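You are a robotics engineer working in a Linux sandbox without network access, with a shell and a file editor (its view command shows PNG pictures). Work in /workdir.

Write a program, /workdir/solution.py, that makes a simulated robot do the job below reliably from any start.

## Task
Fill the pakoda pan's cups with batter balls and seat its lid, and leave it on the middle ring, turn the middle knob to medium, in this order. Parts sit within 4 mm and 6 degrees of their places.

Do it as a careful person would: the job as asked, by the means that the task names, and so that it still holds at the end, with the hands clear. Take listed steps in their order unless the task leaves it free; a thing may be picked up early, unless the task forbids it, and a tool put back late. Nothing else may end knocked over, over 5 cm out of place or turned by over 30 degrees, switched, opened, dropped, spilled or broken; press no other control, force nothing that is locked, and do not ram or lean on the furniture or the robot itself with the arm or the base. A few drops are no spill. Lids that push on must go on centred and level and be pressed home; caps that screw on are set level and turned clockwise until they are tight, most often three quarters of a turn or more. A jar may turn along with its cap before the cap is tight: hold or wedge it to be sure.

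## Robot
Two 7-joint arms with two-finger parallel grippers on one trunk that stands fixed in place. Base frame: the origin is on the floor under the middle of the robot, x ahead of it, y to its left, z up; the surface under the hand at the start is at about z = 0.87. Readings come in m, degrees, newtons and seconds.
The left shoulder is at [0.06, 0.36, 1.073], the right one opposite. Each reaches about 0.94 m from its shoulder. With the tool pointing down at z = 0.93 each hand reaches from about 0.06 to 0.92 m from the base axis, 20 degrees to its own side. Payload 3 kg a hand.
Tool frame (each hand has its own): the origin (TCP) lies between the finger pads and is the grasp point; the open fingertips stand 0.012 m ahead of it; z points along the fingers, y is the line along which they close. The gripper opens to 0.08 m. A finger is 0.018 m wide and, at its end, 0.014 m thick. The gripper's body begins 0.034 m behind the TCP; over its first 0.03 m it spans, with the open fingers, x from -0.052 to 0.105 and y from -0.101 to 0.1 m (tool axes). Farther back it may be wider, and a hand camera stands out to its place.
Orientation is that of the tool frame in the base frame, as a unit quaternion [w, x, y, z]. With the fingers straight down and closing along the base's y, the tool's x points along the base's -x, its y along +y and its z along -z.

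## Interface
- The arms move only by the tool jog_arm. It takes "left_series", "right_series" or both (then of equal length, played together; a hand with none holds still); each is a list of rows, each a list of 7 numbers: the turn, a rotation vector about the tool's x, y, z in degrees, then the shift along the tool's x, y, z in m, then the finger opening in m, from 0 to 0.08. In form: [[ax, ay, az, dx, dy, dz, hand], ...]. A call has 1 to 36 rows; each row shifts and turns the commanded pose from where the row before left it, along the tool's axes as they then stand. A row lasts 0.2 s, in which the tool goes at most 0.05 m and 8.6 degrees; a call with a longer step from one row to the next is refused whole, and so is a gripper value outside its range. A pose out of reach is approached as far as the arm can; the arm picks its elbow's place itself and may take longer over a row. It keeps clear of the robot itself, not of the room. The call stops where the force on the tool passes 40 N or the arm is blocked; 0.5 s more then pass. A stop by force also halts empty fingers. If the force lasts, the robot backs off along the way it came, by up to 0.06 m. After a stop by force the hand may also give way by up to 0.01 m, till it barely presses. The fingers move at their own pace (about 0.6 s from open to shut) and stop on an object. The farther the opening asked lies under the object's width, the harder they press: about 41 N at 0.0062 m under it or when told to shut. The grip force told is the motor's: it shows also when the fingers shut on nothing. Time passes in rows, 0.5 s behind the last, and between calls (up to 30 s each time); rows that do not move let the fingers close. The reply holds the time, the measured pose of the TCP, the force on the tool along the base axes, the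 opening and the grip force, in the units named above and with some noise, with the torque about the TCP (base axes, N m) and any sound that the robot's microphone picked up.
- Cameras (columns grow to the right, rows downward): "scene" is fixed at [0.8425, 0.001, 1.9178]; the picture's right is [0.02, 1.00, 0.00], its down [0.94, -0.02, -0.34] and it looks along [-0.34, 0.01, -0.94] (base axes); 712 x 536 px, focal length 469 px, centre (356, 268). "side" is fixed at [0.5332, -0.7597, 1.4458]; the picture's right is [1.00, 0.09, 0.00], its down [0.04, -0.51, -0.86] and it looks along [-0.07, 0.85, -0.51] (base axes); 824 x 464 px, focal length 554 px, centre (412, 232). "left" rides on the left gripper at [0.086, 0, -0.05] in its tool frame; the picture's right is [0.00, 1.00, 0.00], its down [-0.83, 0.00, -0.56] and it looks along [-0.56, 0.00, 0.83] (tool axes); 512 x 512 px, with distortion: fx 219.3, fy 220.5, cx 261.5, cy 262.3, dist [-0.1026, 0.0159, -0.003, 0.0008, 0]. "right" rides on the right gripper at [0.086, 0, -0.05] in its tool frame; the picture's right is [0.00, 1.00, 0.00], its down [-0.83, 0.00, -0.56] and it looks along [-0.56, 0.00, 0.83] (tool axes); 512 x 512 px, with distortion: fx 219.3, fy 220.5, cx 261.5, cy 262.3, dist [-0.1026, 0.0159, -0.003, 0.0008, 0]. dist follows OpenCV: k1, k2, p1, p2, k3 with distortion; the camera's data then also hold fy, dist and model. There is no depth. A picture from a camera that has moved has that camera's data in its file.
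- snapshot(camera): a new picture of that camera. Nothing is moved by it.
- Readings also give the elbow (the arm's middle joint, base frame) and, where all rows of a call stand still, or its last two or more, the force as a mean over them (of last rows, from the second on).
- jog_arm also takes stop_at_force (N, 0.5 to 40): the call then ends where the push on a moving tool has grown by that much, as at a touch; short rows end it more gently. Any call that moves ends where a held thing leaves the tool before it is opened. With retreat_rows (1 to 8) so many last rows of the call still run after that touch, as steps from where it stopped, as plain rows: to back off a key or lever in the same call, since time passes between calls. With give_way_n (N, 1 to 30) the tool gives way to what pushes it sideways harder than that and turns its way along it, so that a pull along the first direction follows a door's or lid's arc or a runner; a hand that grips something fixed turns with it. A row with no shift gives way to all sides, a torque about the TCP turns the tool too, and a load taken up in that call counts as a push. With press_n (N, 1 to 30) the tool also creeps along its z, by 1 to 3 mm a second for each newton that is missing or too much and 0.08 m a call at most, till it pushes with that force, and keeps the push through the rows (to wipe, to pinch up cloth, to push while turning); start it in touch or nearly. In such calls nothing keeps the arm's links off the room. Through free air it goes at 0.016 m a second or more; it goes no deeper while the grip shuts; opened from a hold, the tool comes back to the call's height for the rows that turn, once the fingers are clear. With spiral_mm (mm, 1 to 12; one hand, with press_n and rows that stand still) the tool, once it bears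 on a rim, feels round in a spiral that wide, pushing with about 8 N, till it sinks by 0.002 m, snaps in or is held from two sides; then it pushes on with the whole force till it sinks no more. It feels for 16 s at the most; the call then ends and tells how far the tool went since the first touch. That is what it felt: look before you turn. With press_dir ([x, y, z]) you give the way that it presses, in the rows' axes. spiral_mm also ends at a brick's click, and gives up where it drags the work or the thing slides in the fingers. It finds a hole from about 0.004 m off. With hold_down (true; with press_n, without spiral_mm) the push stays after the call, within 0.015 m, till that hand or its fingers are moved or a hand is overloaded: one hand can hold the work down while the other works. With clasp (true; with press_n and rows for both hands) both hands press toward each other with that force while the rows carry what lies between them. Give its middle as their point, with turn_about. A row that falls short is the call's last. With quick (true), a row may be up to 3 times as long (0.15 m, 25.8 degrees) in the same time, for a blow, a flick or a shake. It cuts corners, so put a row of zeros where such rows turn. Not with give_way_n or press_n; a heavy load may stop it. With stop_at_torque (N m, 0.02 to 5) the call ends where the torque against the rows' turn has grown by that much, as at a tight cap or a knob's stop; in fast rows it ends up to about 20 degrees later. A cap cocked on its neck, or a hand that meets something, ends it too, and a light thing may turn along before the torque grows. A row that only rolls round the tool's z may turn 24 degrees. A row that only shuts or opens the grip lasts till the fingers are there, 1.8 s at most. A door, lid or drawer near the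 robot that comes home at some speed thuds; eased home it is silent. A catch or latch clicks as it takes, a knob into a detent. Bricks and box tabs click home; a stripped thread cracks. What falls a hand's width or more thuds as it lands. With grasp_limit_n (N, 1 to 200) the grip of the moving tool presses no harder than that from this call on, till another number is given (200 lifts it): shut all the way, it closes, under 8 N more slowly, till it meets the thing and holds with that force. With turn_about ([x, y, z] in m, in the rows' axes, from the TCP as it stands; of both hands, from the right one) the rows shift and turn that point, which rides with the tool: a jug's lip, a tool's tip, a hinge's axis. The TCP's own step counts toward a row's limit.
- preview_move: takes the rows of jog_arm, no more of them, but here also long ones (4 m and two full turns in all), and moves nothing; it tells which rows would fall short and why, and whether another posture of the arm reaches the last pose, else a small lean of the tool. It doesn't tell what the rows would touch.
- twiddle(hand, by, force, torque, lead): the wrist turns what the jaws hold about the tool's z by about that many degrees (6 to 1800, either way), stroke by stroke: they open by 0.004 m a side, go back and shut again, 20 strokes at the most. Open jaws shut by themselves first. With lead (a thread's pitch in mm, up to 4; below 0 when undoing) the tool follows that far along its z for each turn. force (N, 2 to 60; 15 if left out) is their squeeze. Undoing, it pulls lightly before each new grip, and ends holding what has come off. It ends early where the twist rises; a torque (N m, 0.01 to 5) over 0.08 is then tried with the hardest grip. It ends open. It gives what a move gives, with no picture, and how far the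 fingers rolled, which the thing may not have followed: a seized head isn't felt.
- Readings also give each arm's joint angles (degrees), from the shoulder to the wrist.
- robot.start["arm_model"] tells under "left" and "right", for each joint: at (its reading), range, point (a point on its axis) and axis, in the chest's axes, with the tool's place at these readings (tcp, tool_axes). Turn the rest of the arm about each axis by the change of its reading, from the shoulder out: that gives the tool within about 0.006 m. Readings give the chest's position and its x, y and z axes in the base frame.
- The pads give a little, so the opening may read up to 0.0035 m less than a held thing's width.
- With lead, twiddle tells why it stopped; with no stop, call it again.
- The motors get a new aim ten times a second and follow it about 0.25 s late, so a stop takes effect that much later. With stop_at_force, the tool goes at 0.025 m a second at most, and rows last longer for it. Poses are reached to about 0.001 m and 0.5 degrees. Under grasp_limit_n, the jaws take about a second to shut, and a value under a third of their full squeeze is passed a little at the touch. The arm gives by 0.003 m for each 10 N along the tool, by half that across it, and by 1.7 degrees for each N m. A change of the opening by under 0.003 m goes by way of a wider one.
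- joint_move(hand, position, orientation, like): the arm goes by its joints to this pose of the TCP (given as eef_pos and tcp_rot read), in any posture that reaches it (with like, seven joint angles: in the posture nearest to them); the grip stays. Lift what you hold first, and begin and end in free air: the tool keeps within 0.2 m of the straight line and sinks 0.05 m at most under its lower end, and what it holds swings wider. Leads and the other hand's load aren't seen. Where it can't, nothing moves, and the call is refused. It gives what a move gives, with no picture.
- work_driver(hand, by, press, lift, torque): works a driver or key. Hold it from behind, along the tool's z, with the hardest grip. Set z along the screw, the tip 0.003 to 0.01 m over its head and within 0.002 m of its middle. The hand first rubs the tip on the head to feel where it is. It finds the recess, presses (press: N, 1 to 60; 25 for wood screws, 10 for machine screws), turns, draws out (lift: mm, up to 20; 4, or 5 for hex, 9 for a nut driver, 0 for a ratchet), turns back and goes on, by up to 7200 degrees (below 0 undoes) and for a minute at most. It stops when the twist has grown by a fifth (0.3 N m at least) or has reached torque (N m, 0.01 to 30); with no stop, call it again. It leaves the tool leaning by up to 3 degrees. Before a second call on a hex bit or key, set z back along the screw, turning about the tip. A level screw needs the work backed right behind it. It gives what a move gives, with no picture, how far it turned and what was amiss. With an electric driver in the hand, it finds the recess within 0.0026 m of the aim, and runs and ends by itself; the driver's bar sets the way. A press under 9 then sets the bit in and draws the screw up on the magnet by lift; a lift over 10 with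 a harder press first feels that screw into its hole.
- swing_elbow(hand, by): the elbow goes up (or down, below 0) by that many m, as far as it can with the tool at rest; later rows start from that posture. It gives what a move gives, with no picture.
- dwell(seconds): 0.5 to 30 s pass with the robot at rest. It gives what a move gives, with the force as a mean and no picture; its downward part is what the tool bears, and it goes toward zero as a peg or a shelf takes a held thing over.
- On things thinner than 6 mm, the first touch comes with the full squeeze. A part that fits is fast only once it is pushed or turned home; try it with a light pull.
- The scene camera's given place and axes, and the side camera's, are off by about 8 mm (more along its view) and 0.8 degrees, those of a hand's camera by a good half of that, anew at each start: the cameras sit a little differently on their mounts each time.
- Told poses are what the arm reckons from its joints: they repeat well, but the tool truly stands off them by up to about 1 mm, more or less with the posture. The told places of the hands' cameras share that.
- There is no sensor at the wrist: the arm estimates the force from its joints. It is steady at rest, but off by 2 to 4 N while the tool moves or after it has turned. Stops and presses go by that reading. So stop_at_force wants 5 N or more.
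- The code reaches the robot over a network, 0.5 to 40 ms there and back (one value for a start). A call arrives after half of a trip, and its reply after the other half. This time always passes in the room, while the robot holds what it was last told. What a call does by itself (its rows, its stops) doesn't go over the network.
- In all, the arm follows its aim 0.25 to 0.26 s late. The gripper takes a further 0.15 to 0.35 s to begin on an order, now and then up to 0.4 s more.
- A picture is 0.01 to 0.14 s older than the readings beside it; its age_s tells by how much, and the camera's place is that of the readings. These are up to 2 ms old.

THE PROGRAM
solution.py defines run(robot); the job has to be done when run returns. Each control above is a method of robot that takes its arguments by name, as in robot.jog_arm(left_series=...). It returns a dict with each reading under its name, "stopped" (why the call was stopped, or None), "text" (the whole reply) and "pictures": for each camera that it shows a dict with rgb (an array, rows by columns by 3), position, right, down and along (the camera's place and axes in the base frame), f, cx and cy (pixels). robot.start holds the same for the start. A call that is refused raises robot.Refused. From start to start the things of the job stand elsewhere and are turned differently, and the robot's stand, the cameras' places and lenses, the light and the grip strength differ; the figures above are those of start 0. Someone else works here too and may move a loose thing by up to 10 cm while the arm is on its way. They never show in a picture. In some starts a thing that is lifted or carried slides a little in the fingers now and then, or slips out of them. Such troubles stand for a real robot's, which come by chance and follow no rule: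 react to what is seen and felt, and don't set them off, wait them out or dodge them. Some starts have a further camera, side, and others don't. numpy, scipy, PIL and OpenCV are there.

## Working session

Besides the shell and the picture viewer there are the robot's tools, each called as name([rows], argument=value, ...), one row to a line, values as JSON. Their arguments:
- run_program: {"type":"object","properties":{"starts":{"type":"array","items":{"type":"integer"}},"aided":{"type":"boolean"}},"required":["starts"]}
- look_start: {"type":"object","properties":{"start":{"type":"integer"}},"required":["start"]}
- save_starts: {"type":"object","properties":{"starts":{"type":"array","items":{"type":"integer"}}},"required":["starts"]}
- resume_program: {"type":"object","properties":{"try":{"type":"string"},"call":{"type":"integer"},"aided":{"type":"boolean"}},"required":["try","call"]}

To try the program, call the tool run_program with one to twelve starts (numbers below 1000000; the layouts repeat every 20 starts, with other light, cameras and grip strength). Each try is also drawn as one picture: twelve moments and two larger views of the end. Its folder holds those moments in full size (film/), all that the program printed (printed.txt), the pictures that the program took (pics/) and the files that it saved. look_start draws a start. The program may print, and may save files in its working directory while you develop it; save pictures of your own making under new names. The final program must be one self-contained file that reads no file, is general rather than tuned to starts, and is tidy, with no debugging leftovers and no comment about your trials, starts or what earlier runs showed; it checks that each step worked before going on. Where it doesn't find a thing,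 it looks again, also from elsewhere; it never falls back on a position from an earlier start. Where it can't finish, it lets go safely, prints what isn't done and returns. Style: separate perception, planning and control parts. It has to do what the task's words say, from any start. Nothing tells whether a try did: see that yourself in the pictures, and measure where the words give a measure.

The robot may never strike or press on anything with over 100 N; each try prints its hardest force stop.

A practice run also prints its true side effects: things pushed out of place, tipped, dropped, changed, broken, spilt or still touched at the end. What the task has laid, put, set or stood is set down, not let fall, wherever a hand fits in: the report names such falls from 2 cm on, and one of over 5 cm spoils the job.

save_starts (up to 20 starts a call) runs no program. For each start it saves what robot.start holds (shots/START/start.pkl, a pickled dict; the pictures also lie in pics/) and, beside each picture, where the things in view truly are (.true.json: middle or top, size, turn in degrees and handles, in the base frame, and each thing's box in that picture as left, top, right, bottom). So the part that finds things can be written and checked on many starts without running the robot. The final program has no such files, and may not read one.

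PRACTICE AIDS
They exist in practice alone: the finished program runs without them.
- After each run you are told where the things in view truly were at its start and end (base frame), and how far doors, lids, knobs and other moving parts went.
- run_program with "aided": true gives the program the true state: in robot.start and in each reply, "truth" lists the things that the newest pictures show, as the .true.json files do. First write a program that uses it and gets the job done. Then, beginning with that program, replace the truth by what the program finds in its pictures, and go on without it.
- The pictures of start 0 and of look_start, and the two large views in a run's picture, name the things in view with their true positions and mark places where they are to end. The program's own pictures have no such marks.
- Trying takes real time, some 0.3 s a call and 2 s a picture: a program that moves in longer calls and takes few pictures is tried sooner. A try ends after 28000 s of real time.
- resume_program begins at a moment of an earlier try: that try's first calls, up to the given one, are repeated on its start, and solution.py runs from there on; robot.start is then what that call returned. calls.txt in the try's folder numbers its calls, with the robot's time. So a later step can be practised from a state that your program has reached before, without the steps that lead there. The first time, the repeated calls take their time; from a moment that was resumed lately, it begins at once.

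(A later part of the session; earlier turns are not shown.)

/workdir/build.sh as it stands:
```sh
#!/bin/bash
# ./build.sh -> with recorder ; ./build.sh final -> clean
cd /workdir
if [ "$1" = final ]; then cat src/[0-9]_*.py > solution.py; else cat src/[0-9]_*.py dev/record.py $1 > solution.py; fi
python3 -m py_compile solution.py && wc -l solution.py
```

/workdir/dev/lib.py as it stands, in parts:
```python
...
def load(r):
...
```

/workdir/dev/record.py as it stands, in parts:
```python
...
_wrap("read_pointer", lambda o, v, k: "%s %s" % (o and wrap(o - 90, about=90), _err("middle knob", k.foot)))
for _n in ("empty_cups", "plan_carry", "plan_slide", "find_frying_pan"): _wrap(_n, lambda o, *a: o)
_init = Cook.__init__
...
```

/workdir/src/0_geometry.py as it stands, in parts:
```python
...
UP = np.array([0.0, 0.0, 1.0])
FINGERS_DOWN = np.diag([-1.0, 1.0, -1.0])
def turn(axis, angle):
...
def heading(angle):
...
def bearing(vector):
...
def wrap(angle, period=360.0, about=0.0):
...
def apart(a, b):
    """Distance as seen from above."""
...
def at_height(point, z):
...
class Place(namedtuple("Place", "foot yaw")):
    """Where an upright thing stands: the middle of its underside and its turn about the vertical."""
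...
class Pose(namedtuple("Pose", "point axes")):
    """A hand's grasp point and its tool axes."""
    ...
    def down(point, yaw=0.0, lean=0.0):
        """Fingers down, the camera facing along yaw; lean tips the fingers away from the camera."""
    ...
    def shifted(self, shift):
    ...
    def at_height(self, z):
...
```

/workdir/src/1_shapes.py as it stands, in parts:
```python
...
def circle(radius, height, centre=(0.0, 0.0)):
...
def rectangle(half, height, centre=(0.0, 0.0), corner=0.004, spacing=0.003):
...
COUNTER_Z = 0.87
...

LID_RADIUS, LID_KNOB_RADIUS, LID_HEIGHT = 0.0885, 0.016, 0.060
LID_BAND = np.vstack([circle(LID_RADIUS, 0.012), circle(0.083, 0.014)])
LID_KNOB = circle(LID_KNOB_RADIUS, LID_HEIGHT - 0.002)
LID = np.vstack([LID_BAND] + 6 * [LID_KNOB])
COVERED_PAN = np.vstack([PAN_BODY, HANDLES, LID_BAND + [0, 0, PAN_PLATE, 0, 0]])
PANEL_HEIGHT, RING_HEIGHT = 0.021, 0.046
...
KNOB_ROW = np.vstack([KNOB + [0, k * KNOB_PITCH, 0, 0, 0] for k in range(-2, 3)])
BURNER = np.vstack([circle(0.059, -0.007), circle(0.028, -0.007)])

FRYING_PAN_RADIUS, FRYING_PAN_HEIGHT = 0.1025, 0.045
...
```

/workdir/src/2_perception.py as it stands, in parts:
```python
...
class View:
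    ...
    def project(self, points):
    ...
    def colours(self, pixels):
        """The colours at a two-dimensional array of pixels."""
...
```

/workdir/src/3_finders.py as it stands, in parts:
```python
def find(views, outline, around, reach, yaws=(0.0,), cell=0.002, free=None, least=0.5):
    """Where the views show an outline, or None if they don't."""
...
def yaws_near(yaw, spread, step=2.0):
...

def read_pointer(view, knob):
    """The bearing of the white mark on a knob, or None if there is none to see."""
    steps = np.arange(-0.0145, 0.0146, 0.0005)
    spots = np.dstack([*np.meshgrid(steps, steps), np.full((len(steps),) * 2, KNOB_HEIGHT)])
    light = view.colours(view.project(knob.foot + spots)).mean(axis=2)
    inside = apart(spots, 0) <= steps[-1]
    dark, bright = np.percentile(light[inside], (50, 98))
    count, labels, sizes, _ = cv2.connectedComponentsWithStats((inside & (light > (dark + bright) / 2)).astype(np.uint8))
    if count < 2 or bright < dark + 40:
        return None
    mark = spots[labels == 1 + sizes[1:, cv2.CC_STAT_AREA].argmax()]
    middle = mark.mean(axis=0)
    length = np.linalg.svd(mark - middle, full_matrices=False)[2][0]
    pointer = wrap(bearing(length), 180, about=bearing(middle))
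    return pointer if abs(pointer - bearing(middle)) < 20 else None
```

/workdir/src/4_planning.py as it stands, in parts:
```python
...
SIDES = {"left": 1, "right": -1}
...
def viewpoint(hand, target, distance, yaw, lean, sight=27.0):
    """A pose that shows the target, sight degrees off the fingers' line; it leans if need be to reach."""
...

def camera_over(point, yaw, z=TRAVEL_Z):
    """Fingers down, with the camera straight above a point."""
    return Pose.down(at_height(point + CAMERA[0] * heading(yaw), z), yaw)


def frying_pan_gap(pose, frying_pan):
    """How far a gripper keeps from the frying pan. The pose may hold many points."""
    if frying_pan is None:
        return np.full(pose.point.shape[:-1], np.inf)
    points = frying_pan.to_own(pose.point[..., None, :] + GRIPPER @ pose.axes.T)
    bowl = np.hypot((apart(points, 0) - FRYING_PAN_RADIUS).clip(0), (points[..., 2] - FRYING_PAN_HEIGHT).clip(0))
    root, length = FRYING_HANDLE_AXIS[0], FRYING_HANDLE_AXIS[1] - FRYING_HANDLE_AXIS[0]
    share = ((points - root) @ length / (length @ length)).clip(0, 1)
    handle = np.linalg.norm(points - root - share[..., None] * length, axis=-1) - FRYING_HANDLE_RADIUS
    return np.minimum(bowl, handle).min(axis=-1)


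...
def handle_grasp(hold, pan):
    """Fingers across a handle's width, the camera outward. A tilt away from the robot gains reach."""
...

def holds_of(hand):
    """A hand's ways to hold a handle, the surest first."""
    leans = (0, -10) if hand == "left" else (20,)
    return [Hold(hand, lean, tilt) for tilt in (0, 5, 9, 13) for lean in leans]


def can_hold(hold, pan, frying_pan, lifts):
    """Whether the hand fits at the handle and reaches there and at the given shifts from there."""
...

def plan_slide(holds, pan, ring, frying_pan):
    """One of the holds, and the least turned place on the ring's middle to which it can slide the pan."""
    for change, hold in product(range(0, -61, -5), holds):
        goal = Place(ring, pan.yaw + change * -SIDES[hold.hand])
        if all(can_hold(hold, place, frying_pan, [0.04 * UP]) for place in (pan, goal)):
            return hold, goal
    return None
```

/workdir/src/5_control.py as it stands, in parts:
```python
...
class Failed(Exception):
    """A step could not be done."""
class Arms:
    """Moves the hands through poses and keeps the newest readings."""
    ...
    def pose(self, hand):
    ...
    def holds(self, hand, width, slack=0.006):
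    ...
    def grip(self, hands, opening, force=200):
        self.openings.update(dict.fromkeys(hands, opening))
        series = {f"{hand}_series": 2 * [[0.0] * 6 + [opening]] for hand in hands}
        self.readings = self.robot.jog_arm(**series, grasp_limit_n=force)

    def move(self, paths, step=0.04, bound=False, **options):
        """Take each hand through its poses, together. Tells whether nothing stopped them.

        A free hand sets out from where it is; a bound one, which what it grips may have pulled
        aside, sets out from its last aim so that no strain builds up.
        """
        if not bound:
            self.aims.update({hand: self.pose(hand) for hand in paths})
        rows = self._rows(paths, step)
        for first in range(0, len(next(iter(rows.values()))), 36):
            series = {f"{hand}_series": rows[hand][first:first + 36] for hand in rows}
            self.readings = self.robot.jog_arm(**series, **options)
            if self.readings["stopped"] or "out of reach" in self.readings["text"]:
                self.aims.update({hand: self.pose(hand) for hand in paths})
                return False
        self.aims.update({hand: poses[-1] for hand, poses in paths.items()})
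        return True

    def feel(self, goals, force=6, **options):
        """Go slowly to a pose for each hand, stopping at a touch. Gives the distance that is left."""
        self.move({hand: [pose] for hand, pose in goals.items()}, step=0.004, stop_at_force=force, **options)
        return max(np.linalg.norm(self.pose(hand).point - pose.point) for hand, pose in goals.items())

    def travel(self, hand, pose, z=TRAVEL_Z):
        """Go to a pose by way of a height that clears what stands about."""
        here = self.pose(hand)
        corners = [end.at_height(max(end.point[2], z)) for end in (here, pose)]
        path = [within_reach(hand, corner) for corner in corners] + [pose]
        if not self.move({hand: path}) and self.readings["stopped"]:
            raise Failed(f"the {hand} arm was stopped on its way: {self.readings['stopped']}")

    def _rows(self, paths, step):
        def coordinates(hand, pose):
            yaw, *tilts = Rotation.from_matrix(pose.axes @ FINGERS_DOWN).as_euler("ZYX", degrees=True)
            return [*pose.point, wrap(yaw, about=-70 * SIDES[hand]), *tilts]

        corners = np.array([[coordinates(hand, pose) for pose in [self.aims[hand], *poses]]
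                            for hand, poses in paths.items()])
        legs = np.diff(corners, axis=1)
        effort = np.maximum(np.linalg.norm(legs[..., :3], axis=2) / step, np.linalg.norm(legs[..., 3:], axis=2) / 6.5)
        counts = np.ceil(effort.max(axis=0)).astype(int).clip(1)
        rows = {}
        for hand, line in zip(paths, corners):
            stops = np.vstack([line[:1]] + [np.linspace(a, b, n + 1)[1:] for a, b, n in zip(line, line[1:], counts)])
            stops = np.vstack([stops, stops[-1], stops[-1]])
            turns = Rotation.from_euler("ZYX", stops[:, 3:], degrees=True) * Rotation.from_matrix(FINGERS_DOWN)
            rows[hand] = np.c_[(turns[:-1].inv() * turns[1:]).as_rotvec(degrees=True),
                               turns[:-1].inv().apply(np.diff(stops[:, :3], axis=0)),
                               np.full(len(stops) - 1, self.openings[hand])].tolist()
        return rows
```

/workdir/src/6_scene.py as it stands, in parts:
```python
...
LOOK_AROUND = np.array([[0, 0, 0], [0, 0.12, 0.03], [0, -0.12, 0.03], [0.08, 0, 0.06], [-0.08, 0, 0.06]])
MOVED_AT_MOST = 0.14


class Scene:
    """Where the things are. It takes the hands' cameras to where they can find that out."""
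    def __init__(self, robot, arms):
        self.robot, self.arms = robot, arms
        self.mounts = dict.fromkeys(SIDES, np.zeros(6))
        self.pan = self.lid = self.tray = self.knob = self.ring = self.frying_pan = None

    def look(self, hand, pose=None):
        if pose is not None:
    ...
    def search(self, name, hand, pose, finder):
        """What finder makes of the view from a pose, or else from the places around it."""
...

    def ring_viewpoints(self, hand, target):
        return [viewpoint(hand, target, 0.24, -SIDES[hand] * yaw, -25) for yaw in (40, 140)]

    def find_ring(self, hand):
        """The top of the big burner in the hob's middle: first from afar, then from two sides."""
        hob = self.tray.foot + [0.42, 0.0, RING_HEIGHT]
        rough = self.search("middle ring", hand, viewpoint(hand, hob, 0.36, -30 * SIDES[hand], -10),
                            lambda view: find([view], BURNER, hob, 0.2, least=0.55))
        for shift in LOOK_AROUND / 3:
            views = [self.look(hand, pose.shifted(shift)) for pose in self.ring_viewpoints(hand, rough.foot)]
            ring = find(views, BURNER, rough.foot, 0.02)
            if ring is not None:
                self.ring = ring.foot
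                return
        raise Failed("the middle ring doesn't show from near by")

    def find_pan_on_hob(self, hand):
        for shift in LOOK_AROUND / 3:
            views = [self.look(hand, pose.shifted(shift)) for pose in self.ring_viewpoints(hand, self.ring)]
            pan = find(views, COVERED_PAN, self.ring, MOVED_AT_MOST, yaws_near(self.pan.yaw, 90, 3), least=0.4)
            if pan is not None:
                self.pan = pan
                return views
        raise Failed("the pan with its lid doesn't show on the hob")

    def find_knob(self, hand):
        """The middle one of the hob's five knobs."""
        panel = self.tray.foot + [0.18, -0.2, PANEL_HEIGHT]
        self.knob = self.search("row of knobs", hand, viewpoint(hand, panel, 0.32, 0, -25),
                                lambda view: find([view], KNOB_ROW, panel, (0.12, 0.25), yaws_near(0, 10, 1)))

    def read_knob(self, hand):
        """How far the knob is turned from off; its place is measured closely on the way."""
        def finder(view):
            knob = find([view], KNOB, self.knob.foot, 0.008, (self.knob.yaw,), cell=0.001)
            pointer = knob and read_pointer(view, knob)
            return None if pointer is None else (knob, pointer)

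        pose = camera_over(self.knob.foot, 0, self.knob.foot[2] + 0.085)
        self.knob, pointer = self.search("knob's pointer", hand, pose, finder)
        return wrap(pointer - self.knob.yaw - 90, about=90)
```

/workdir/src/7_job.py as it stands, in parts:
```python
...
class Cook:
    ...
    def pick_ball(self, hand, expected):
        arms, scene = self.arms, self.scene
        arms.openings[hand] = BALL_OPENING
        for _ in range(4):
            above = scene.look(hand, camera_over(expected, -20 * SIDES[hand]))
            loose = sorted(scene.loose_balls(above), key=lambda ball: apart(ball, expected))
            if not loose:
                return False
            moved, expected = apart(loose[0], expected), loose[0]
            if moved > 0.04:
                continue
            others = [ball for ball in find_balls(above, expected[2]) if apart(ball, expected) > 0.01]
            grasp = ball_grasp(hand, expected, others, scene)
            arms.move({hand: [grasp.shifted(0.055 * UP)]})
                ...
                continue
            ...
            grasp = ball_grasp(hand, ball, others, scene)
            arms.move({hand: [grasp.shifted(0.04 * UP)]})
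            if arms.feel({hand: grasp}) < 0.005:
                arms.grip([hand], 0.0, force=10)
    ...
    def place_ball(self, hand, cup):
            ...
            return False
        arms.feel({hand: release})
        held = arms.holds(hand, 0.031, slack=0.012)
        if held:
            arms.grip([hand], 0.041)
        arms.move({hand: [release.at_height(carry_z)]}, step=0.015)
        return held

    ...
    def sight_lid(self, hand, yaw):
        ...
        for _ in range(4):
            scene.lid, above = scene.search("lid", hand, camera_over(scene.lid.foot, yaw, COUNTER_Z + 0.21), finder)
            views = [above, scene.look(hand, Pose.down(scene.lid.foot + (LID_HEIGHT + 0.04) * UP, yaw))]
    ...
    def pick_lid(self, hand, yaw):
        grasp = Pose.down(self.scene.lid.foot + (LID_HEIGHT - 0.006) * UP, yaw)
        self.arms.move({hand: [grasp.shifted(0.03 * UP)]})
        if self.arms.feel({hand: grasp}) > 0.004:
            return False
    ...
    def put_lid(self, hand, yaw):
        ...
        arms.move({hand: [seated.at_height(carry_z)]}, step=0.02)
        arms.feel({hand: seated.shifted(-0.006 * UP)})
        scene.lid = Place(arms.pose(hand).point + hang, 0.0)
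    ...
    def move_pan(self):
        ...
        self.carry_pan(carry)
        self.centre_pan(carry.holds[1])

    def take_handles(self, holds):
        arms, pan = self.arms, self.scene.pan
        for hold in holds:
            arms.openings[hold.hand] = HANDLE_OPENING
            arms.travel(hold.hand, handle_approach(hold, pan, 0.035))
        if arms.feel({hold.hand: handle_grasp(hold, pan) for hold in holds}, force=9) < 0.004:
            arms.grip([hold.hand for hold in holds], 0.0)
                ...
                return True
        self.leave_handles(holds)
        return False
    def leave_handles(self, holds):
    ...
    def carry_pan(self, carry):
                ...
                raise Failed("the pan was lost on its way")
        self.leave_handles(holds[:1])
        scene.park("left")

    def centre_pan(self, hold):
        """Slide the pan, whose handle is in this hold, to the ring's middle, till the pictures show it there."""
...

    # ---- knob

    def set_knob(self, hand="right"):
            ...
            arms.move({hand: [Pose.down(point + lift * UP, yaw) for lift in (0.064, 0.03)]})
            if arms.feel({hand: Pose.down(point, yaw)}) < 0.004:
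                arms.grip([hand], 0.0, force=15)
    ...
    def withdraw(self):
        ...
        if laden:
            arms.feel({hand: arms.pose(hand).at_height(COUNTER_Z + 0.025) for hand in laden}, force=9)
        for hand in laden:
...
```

View /workdir/v/a.png

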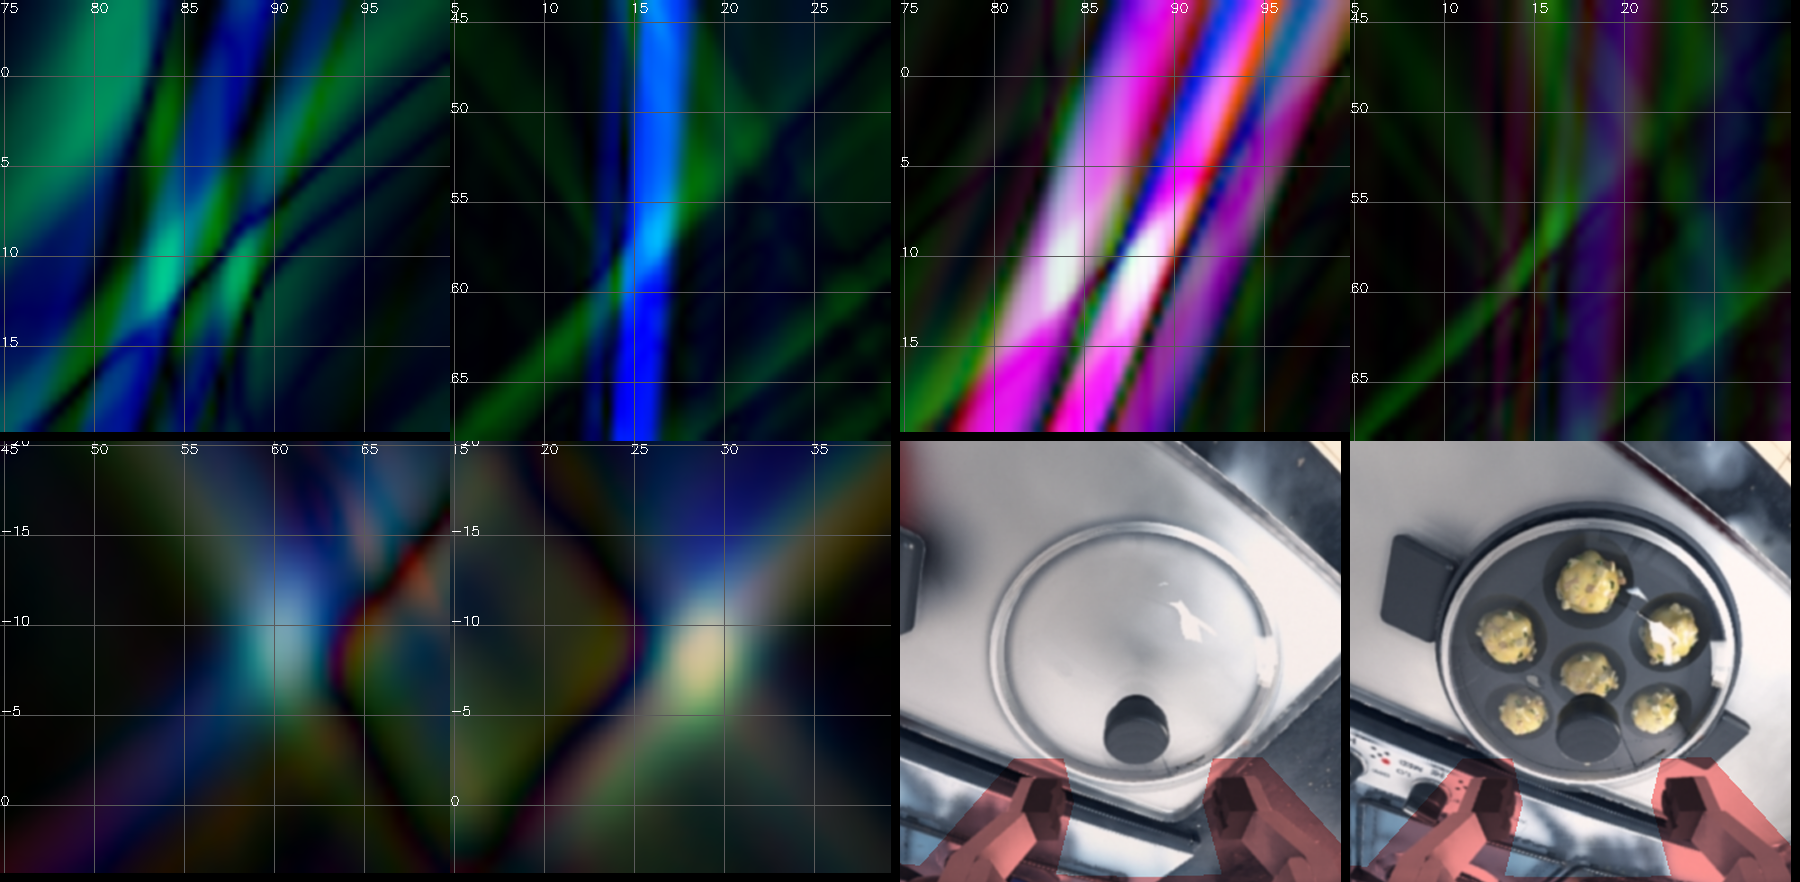

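```bash
cd /workdir && cat > dev/ed.py <<'EOF'
import glob
def ed(n,*pairs):
    f=glob.glob('/workdir/src/%d_*.py'%n)[0]; s=open(f).read()
    for a,b in zip(pairs[::2],pairs[1::2]):
        if isinstance(a,tuple):
            i=s.index(a[0]); j=s.index(a[1],i) if a[1] else len(s); s=s[:i]+b+s[j:]
        else:
            assert s.count(a)==1,(s.count(a),a); s=s.replace(a,b)
    open(f,'w').write(s)
EOF
cd dev && python3 - <<'EOF'
from ed import ed
ed(1,'circle(LID_RADIUS, 0.012), circle(0.083, 0.014)','circle(LID_RADIUS, 0.0105), circle(0.0837, 0.0105)','= 0.0885, 0.016','= 0.088, 0.016','LID_HEIGHT - 0.002','LID_HEIGHT - 0.003',
'BURNER = np.vstack([circle(0.059, -0.007), circle(0.028, -0.007)])\n','''BURNER = np.vstack([circle(0.0603, -0.009), circle(0.0287, -0.009)])
SUPPORT_FRAME = rectangle((0.2105, 0.1155), -0.021, corner=0.01, spacing=0.008)
''')
ed(3,'def read_pointer(','''def support_shift(before, after, ring):
    """How far the ring's loose wire support has moved between two views from the same side."""
    bars = SUPPORT_FRAME[SUPPORT_FRAME[:, 0] < -0.11]
    across = np.c_[bars[:, 3:], np.zeros(len(bars))]
    strips = ring + bars[:, None, :3] + across[:, None] * np.linspace(-0.006, 0.006, 9)[:, None]

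    def pattern(view, shift):
        light = view.colours(view.project(strips + shift)).mean(axis=2)
        light -= light.mean(axis=1, keepdims=True)
        return light / (np.linalg.norm(light, axis=1, keepdims=True) + 10)

    known = pattern(before, 0)
    shifts = np.array(list(product(range(-40, 41), range(-15, 16), [0]))) / 1000
    return max(shifts, key=lambda shift: (known * pattern(after, shift)).sum())


def read_pointer(''')
ed(4,('def camera_over','def frying_pan_gap'),'''def camera_over(hand, target, height, yaw, lean=-18.0):
    return viewpoint(hand, target, height, yaw, lean, sight=-lean)


''',
'def holds_of(','''def nose_up(pose, pan):
    """A handle grasp that tips the pan's far edge up, over the tips of the wires that it slides toward."""
    roll = Rotation.from_rotvec(5 * heading(pan.yaw - 90), degrees=True).as_matrix()
    return Pose(pan.foot + roll @ (pose.point - pan.foot) + 0.005 * UP, roll @ pose.axes)


def holds_of(''',
('def plan_slide',None),'''def plan_slide(hand, pan, ring, frying_pan):
    """A hold, and the least turned place on the ring's middle to which one hand can slide the pan."""
    for change, hold in product(range(0, 61, 5), holds_of(hand)):
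        goal = Place(ring, pan.yaw + change * SIDES[hand])
        if hold.tilt <= 5 and all(can_hold(hold, place, frying_pan, [0.035 * UP]) for place in (pan, goal)):
            return hold, goal
    return None


''')
ed(5,('    def feel(','    def travel'),'''    def feel(self, paths, force=6):
        """Move slowly, stopping at a touch. Gives the distance that is left to go."""
        self.move(paths, step=0.005, stop_at_force=force)
        return max(np.linalg.norm(self.pose(hand).point - poses[-1].point) for hand, poses in paths.items())

''',
('        def coordinates','        corners = np'),'''        """The rows along the paths: the point, the wrist's turn and the fingers' lean each go straight."""
        def coordinates(hand, pose):
            lean = Rotation.align_vectors([pose.axes[:, 2]], [-UP])[0]
            yaw = bearing(-lean.inv().apply(pose.axes[:, 0]))
            return [*pose.point, *lean.as_rotvec(degrees=True), wrap(yaw, about=-70 * SIDES[hand])]

''',
'''            turns = Rotation.from_euler("ZYX", stops[:, 3:], degrees=True) * Rotation.from_matrix(FINGERS_DOWN)
''','''            turns = (Rotation.from_rotvec(stops[:, 3:6], degrees=True)
                     * Rotation.from_euler("z", stops[:, 6:], degrees=True) * Rotation.from_matrix(FINGERS_DOWN))
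''','/ 6.5)','/ 7)','step=0.04,','step=0.045,',
'2 * [[0.0] * 6 + [opening]]','[[0.0] * 6 + [opening]]')
ed(6,'self.ring = self.frying_pan = None\n','self.ring = self.frying_pan = None\n        self.bare_hob = None\n',
('    def ring_viewpoints','    def find_knob'),'''    def find_ring(self, hand):
        """The middle ring: the top of the wire support over the big burner."""
        def finder(view):
            burner = find([view], BURNER, hob, 0.2, least=0.55)
            return burner and Sighting(burner.foot, view, self.arms.pose(hand))

        hob = self.tray.foot + [0.42, 0.0, RING_HEIGHT]
        for _ in range(2):
            self.bare_hob = self.search("middle ring", hand, viewpoint(hand, hob, 0.33, -30 * SIDES[hand], -15), finder)
            self.ring = self.bare_hob.point
            if apart(self.ring, hob) < 0.07:
                break
            hob = self.ring

    def find_pan_on_hob(self, hand):
        """Find the pan, and the ring under it anew, from where the bare ring was seen."""
        def finder(view):
            pan = find([view], COVERED_PAN, self.ring, MOVED_AT_MOST, yaws_near(self.pan.yaw, 90, 3), least=0.4)
            return pan and (pan, view)

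        self.pan, view = self.search("pan with its lid", hand, self.bare_hob.pose, finder)
        self.ring = self.bare_hob.point + support_shift(self.bare_hob.view, view, self.bare_hob.point)

''',
'camera_over(self.knob.foot, 0, self.knob.foot[2] + 0.085)','camera_over(hand, self.knob.foot, 0.15, 0)',
'MOVED_AT_MOST = 0.14\n','MOVED_AT_MOST = 0.14\n\nSighting = namedtuple("Sighting", "point view pose")\n')
ed(7,'camera_over(expected, -20 * SIDES[hand])','camera_over(hand, expected, 0.215, -20 * SIDES[hand])',
'''            arms.move({hand: [grasp.shifted(0.04 * UP)]})
            if arms.feel({hand: grasp}) < 0.005:''','''            if arms.feel({hand: [grasp.shifted(0.03 * UP), grasp]}) < 0.005:''',
'arms.feel({hand: release})','arms.feel({hand: [release]})',
'''            arms.grip([hand], 0.041)
        arms.move({hand: [release.at_height(carry_z)]}, step=0.015)
''','''            arms.grip([hand], 0.041)
        arms.move({hand: [release.at_height(carry_z)]}, step=0.016)
''',
'camera_over(scene.lid.foot, yaw, COUNTER_Z + 0.21)','camera_over(hand, scene.lid.foot, 0.27, yaw)',
'''        self.arms.move({hand: [grasp.shifted(0.03 * UP)]})
        if self.arms.feel({hand: grasp}) > 0.004:''','''        if self.arms.feel({hand: [grasp.shifted(0.03 * UP), grasp]}) > 0.004:''',
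'arms.feel({hand: seated.shifted(-0.006 * UP)})','arms.feel({hand: [seated.shifted(-0.006 * UP)]})',
'self.centre_pan(carry.holds[1])','self.centre_pan("right")',
'''        for hold in holds:
            arms.openings''','''        for hold in reversed(holds):
            arms.openings''',
'arms.feel({hold.hand: handle_grasp(hold, pan) for','arms.feel({hold.hand: [handle_grasp(hold, pan)] for',
'self.leave_handles(holds[:1])','self.leave_handles(holds)',
('    def centre_pan','    # ---- knob'),'''    def centre_pan(self, hand):
        """Slide the pan by one handle till a picture shows it on the ring's middle."""
        scene = self.scene
        for allowed in (0.0015, 0.002, 0.002, 0.003, 0.003, 0.004):
            scene.find_pan_on_hob(hand)
            if apart(scene.pan.foot, scene.ring) < allowed:
                return
            slide = plan_slide(hand, scene.pan, scene.ring, scene.frying_pan)
            if slide is None:
                break
            hold, goal = slide
            if self.take_handles([hold]):
                far = apart(scene.pan.foot, goal.foot) > 0.02
                path = [nose_up(handle_grasp(hold, place), place) for place in (scene.pan, goal) if far]
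                self.arms.move({hand: path + [handle_grasp(hold, goal)]}, step=0.002, bound=True)
                scene.pan = goal
                self.leave_handles([hold])
        raise Failed("the pan stands off the ring's middle")

''',
'arms.feel({hand: Pose.down(point, yaw)})','arms.feel({hand: [Pose.down(point, yaw)]})',
'{hand: arms.pose(hand).at_height(COUNTER_Z + 0.025) for','{hand: [arms.pose(hand).at_height(COUNTER_Z + 0.025)] for')
EOF
cd .. && sed -i 's/"plan_slide", "find_frying_pan"/"plan_slide", "find_frying_pan", "support_shift"/' dev/record.py && cat >> dev/record.py <<'EOF'
    print("".join(l[:230].rstrip() + "\n" for l in open("log.txt") if "!!" in l and "put_lid/feel" not in l), end="")
EOF
cat > dev/t7.py <<'EOF'
from lib import *
class R: start=pickle.load(open('/workdir/shots/1/start.pkl','rb'))
a=Arms(R); rng=np.random.default_rng(0); worst=0
for i in range(300):
    P=[Pose(rng.normal(size=3)*.02+[.5,0,1],turn('x',rng.uniform(-30,30))@Pose.down([0,0,0],rng.uniform(-80,180),rng.uniform(-34,20)).axes) for k in range(2)]
    rows=a._rows({'right':P},.045)['right']; p,Rm=a.aims['right']
    for r in rows: p=p+Rm@r[3:6]; Rm=Rm@Rotation.from_rotvec(r[:3],degrees=True).as_matrix(); worst=max(worst,np.linalg.norm(r[:3]))
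    assert np.allclose(p,P[-1].point) and np.allclose(Rm,P[-1].axes,atol=1e-6)
print(worst)
EOF
cd dev && python3 t7.py; cd ..; ./build.sh
```

```text
7.367537421262517
1198 solution.py
```

```bash
cd /workdir && ls && wc -l src/*.py && cat build.sh && cat src/0_geometry.py src/1_shapes.py
```

```text
__pycache__
build.sh
dev
montage.py
pics
runs
shots
solution.py
src
start0
v
   74 src/0_geometry.py
   59 src/1_shapes.py
  183 src/2_perception.py
  115 src/3_finders.py
  149 src/4_planning.py
   86 src/5_control.py
  169 src/6_scene.py
  298 src/7_job.py
 1133 total
#!/bin/bash
# ./build.sh -> with recorder ; ./build.sh final -> clean
cd /workdir
if [ "$1" = final ]; then cat src/[0-9]_*.py > solution.py; else cat src/[0-9]_*.py dev/record.py $1 > solution.py; fi
python3 -m py_compile solution.py && wc -l solution.py
"""Fill the pakoda pan, seat its lid, set it on the middle ring, turn the middle knob to medium.

The parts of this file, in order: geometry, the known shapes of the things, perception (what the
hand cameras show), planning (where the hands go), control (how they get there) and the job.
Lengths are in m, angles in degrees, places in the base frame.
"""
from collections import namedtuple
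from itertools import product

import cv2
import numpy as np
from scipy import fft
from scipy.optimize import least_squares
from scipy.spatial.transform import Rotation

# ======================================================================================= geometry

UP = np.array([0.0, 0.0, 1.0])
FINGERS_DOWN = np.diag([-1.0, 1.0, -1.0])


def turn(axis, angle):
    return Rotation.from_euler(axis, angle, degrees=True).as_matrix()


def heading(angle):
    return turn("z", angle)[:, 0]


def bearing(vector):
    return np.degrees(np.arctan2(vector[1], vector[0]))


def wrap(angle, period=360.0, about=0.0):
    return (angle - about + period / 2) % period - period / 2 + about


def apart(a, b):
    """Distance as seen from above."""
    return np.linalg.norm((np.asarray(a) - b)[..., :2], axis=-1)


def at_height(point, z):
    return np.array([point[0], point[1], z])


class Place(namedtuple("Place", "foot yaw")):
    """Where an upright thing stands: the middle of its underside and its turn about the vertical."""

    def to_base(self, points):
        return np.asarray(points) @ turn("z", self.yaw).T + self.foot

    def to_own(self, points):
        return (np.asarray(points) - self.foot) @ turn("z", self.yaw)


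class Pose(namedtuple("Pose", "point axes")):
    """A hand's grasp point and its tool axes."""

    @staticmethod
    def down(point, yaw=0.0, lean=0.0):
        """Fingers down, the camera facing along yaw; lean tips the fingers away from the camera."""
        return Pose(np.asarray(point, float), turn("z", yaw) @ turn("y", -lean) @ FINGERS_DOWN)

    def to_base(self, points):
        return np.asarray(points) @ self.axes.T + self.point

    def shifted(self, shift):
        return Pose(self.point + shift, self.axes)

    def at_height(self, z):
        return Pose(at_height(self.point, z), self.axes)


# ========================================================================================= shapes
# An outline is an array of edge points [x, y, z, normal x, normal y] about a thing's foot.


def circle(radius, height, centre=(0.0, 0.0)):
    count = int(np.clip(2 * np.pi * radius / 0.005, 24, 100))
    angles = np.linspace(0, 2 * np.pi, count, endpoint=False)
    normals = np.c_[np.cos(angles), np.sin(angles)]
    return np.c_[radius * normals + centre[:2], np.full(count, height), normals]


def rectangle(half, height, centre=(0.0, 0.0), corner=0.004, spacing=0.003):
    sides = []
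    for axis, sign in product((0, 1), (-1, 1)):
        normal, along = sign * np.eye(2)[axis], np.eye(2)[1 - axis]
        end = half[1 - axis] - corner
        sides += [[*(centre + half[axis] * normal + step * along), height, *normal]
                  for step in np.linspace(-end, end, int(2 * end / spacing) + 2)]
    return np.array(sides)


COUNTER_Z = 0.87
TRAY_HALF = np.array([0.1125, 0.365])
TRAY_FLOOR, TRAY_RIM = 0.004, 0.012
TRAY = rectangle(TRAY_HALF, TRAY_RIM, corner=0.02, spacing=0.008)

BALL_RADIUS, BALL_HALF_HEIGHT = 0.017, 0.014

PAN_RADIUS, PAN_HEIGHT, PAN_PLATE = 0.0937, 0.028, 0.021
HANDLE_WIDTH, HANDLE_END, HANDLE_HEIGHT = 0.052, 0.128, 0.020
CUPS = np.array([np.zeros(3)] + [0.056 * heading(30 + 60 * k) for k in range(6)])
CUP_SEATS = CUPS + 0.019 * UP
HANDLES = np.vstack([rectangle((HANDLE_WIDTH / 2, 0.016), 0.025, (0.0, side * (HANDLE_END - 0.016)))
                     for side in (-1, 1)])
HANDLES = HANDLES[HANDLES[:, 1] * HANDLES[:, 4] >= 0]
PAN_BODY = np.vstack([circle(PAN_RADIUS, PAN_HEIGHT), HANDLES])
PAN = np.vstack([PAN_BODY] + [circle(0.0242, PAN_PLATE, cup) for cup in CUPS])
EMPTY_PAN = np.vstack([PAN] + [circle(0.0145, 0.0067, cup) for cup in CUPS])

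LID_RADIUS, LID_KNOB_RADIUS, LID_HEIGHT = 0.088, 0.016, 0.060
LID_BAND = np.vstack([circle(LID_RADIUS, 0.0105), circle(0.0837, 0.0105)])
LID_KNOB = circle(LID_KNOB_RADIUS, LID_HEIGHT - 0.003)
LID = np.vstack([LID_BAND] + 6 * [LID_KNOB])
COVERED_PAN = np.vstack([PAN_BODY, HANDLES, LID_BAND + [0, 0, PAN_PLATE, 0, 0]])

PANEL_HEIGHT, RING_HEIGHT = 0.021, 0.046
KNOB_PITCH, KNOB_RADIUS, KNOB_HEIGHT = 0.078, 0.0165, 0.026
KNOB = circle(KNOB_RADIUS, 0.012)
KNOB_ROW = np.vstack([KNOB + [0, k * KNOB_PITCH, 0, 0, 0] for k in range(-2, 3)])
BURNER = np.vstack([circle(0.0603, -0.009), circle(0.0287, -0.009)])
SUPPORT_FRAME = rectangle((0.2105, 0.1155), -0.021, corner=0.01, spacing=0.008)

FRYING_PAN_RADIUS, FRYING_PAN_HEIGHT = 0.1025, 0.045
FRYING_PAN = circle(FRYING_PAN_RADIUS, FRYING_PAN_HEIGHT)
FRYING_HANDLE = rectangle((0.055, 0.011), 0.057, (0.2125, 0.0))
FRYING_HANDLE_AXIS = np.array([[0.1025, 0.0, 0.042], [0.26, 0.0, 0.056]])
FRYING_HANDLE_RADIUS = 0.013
```

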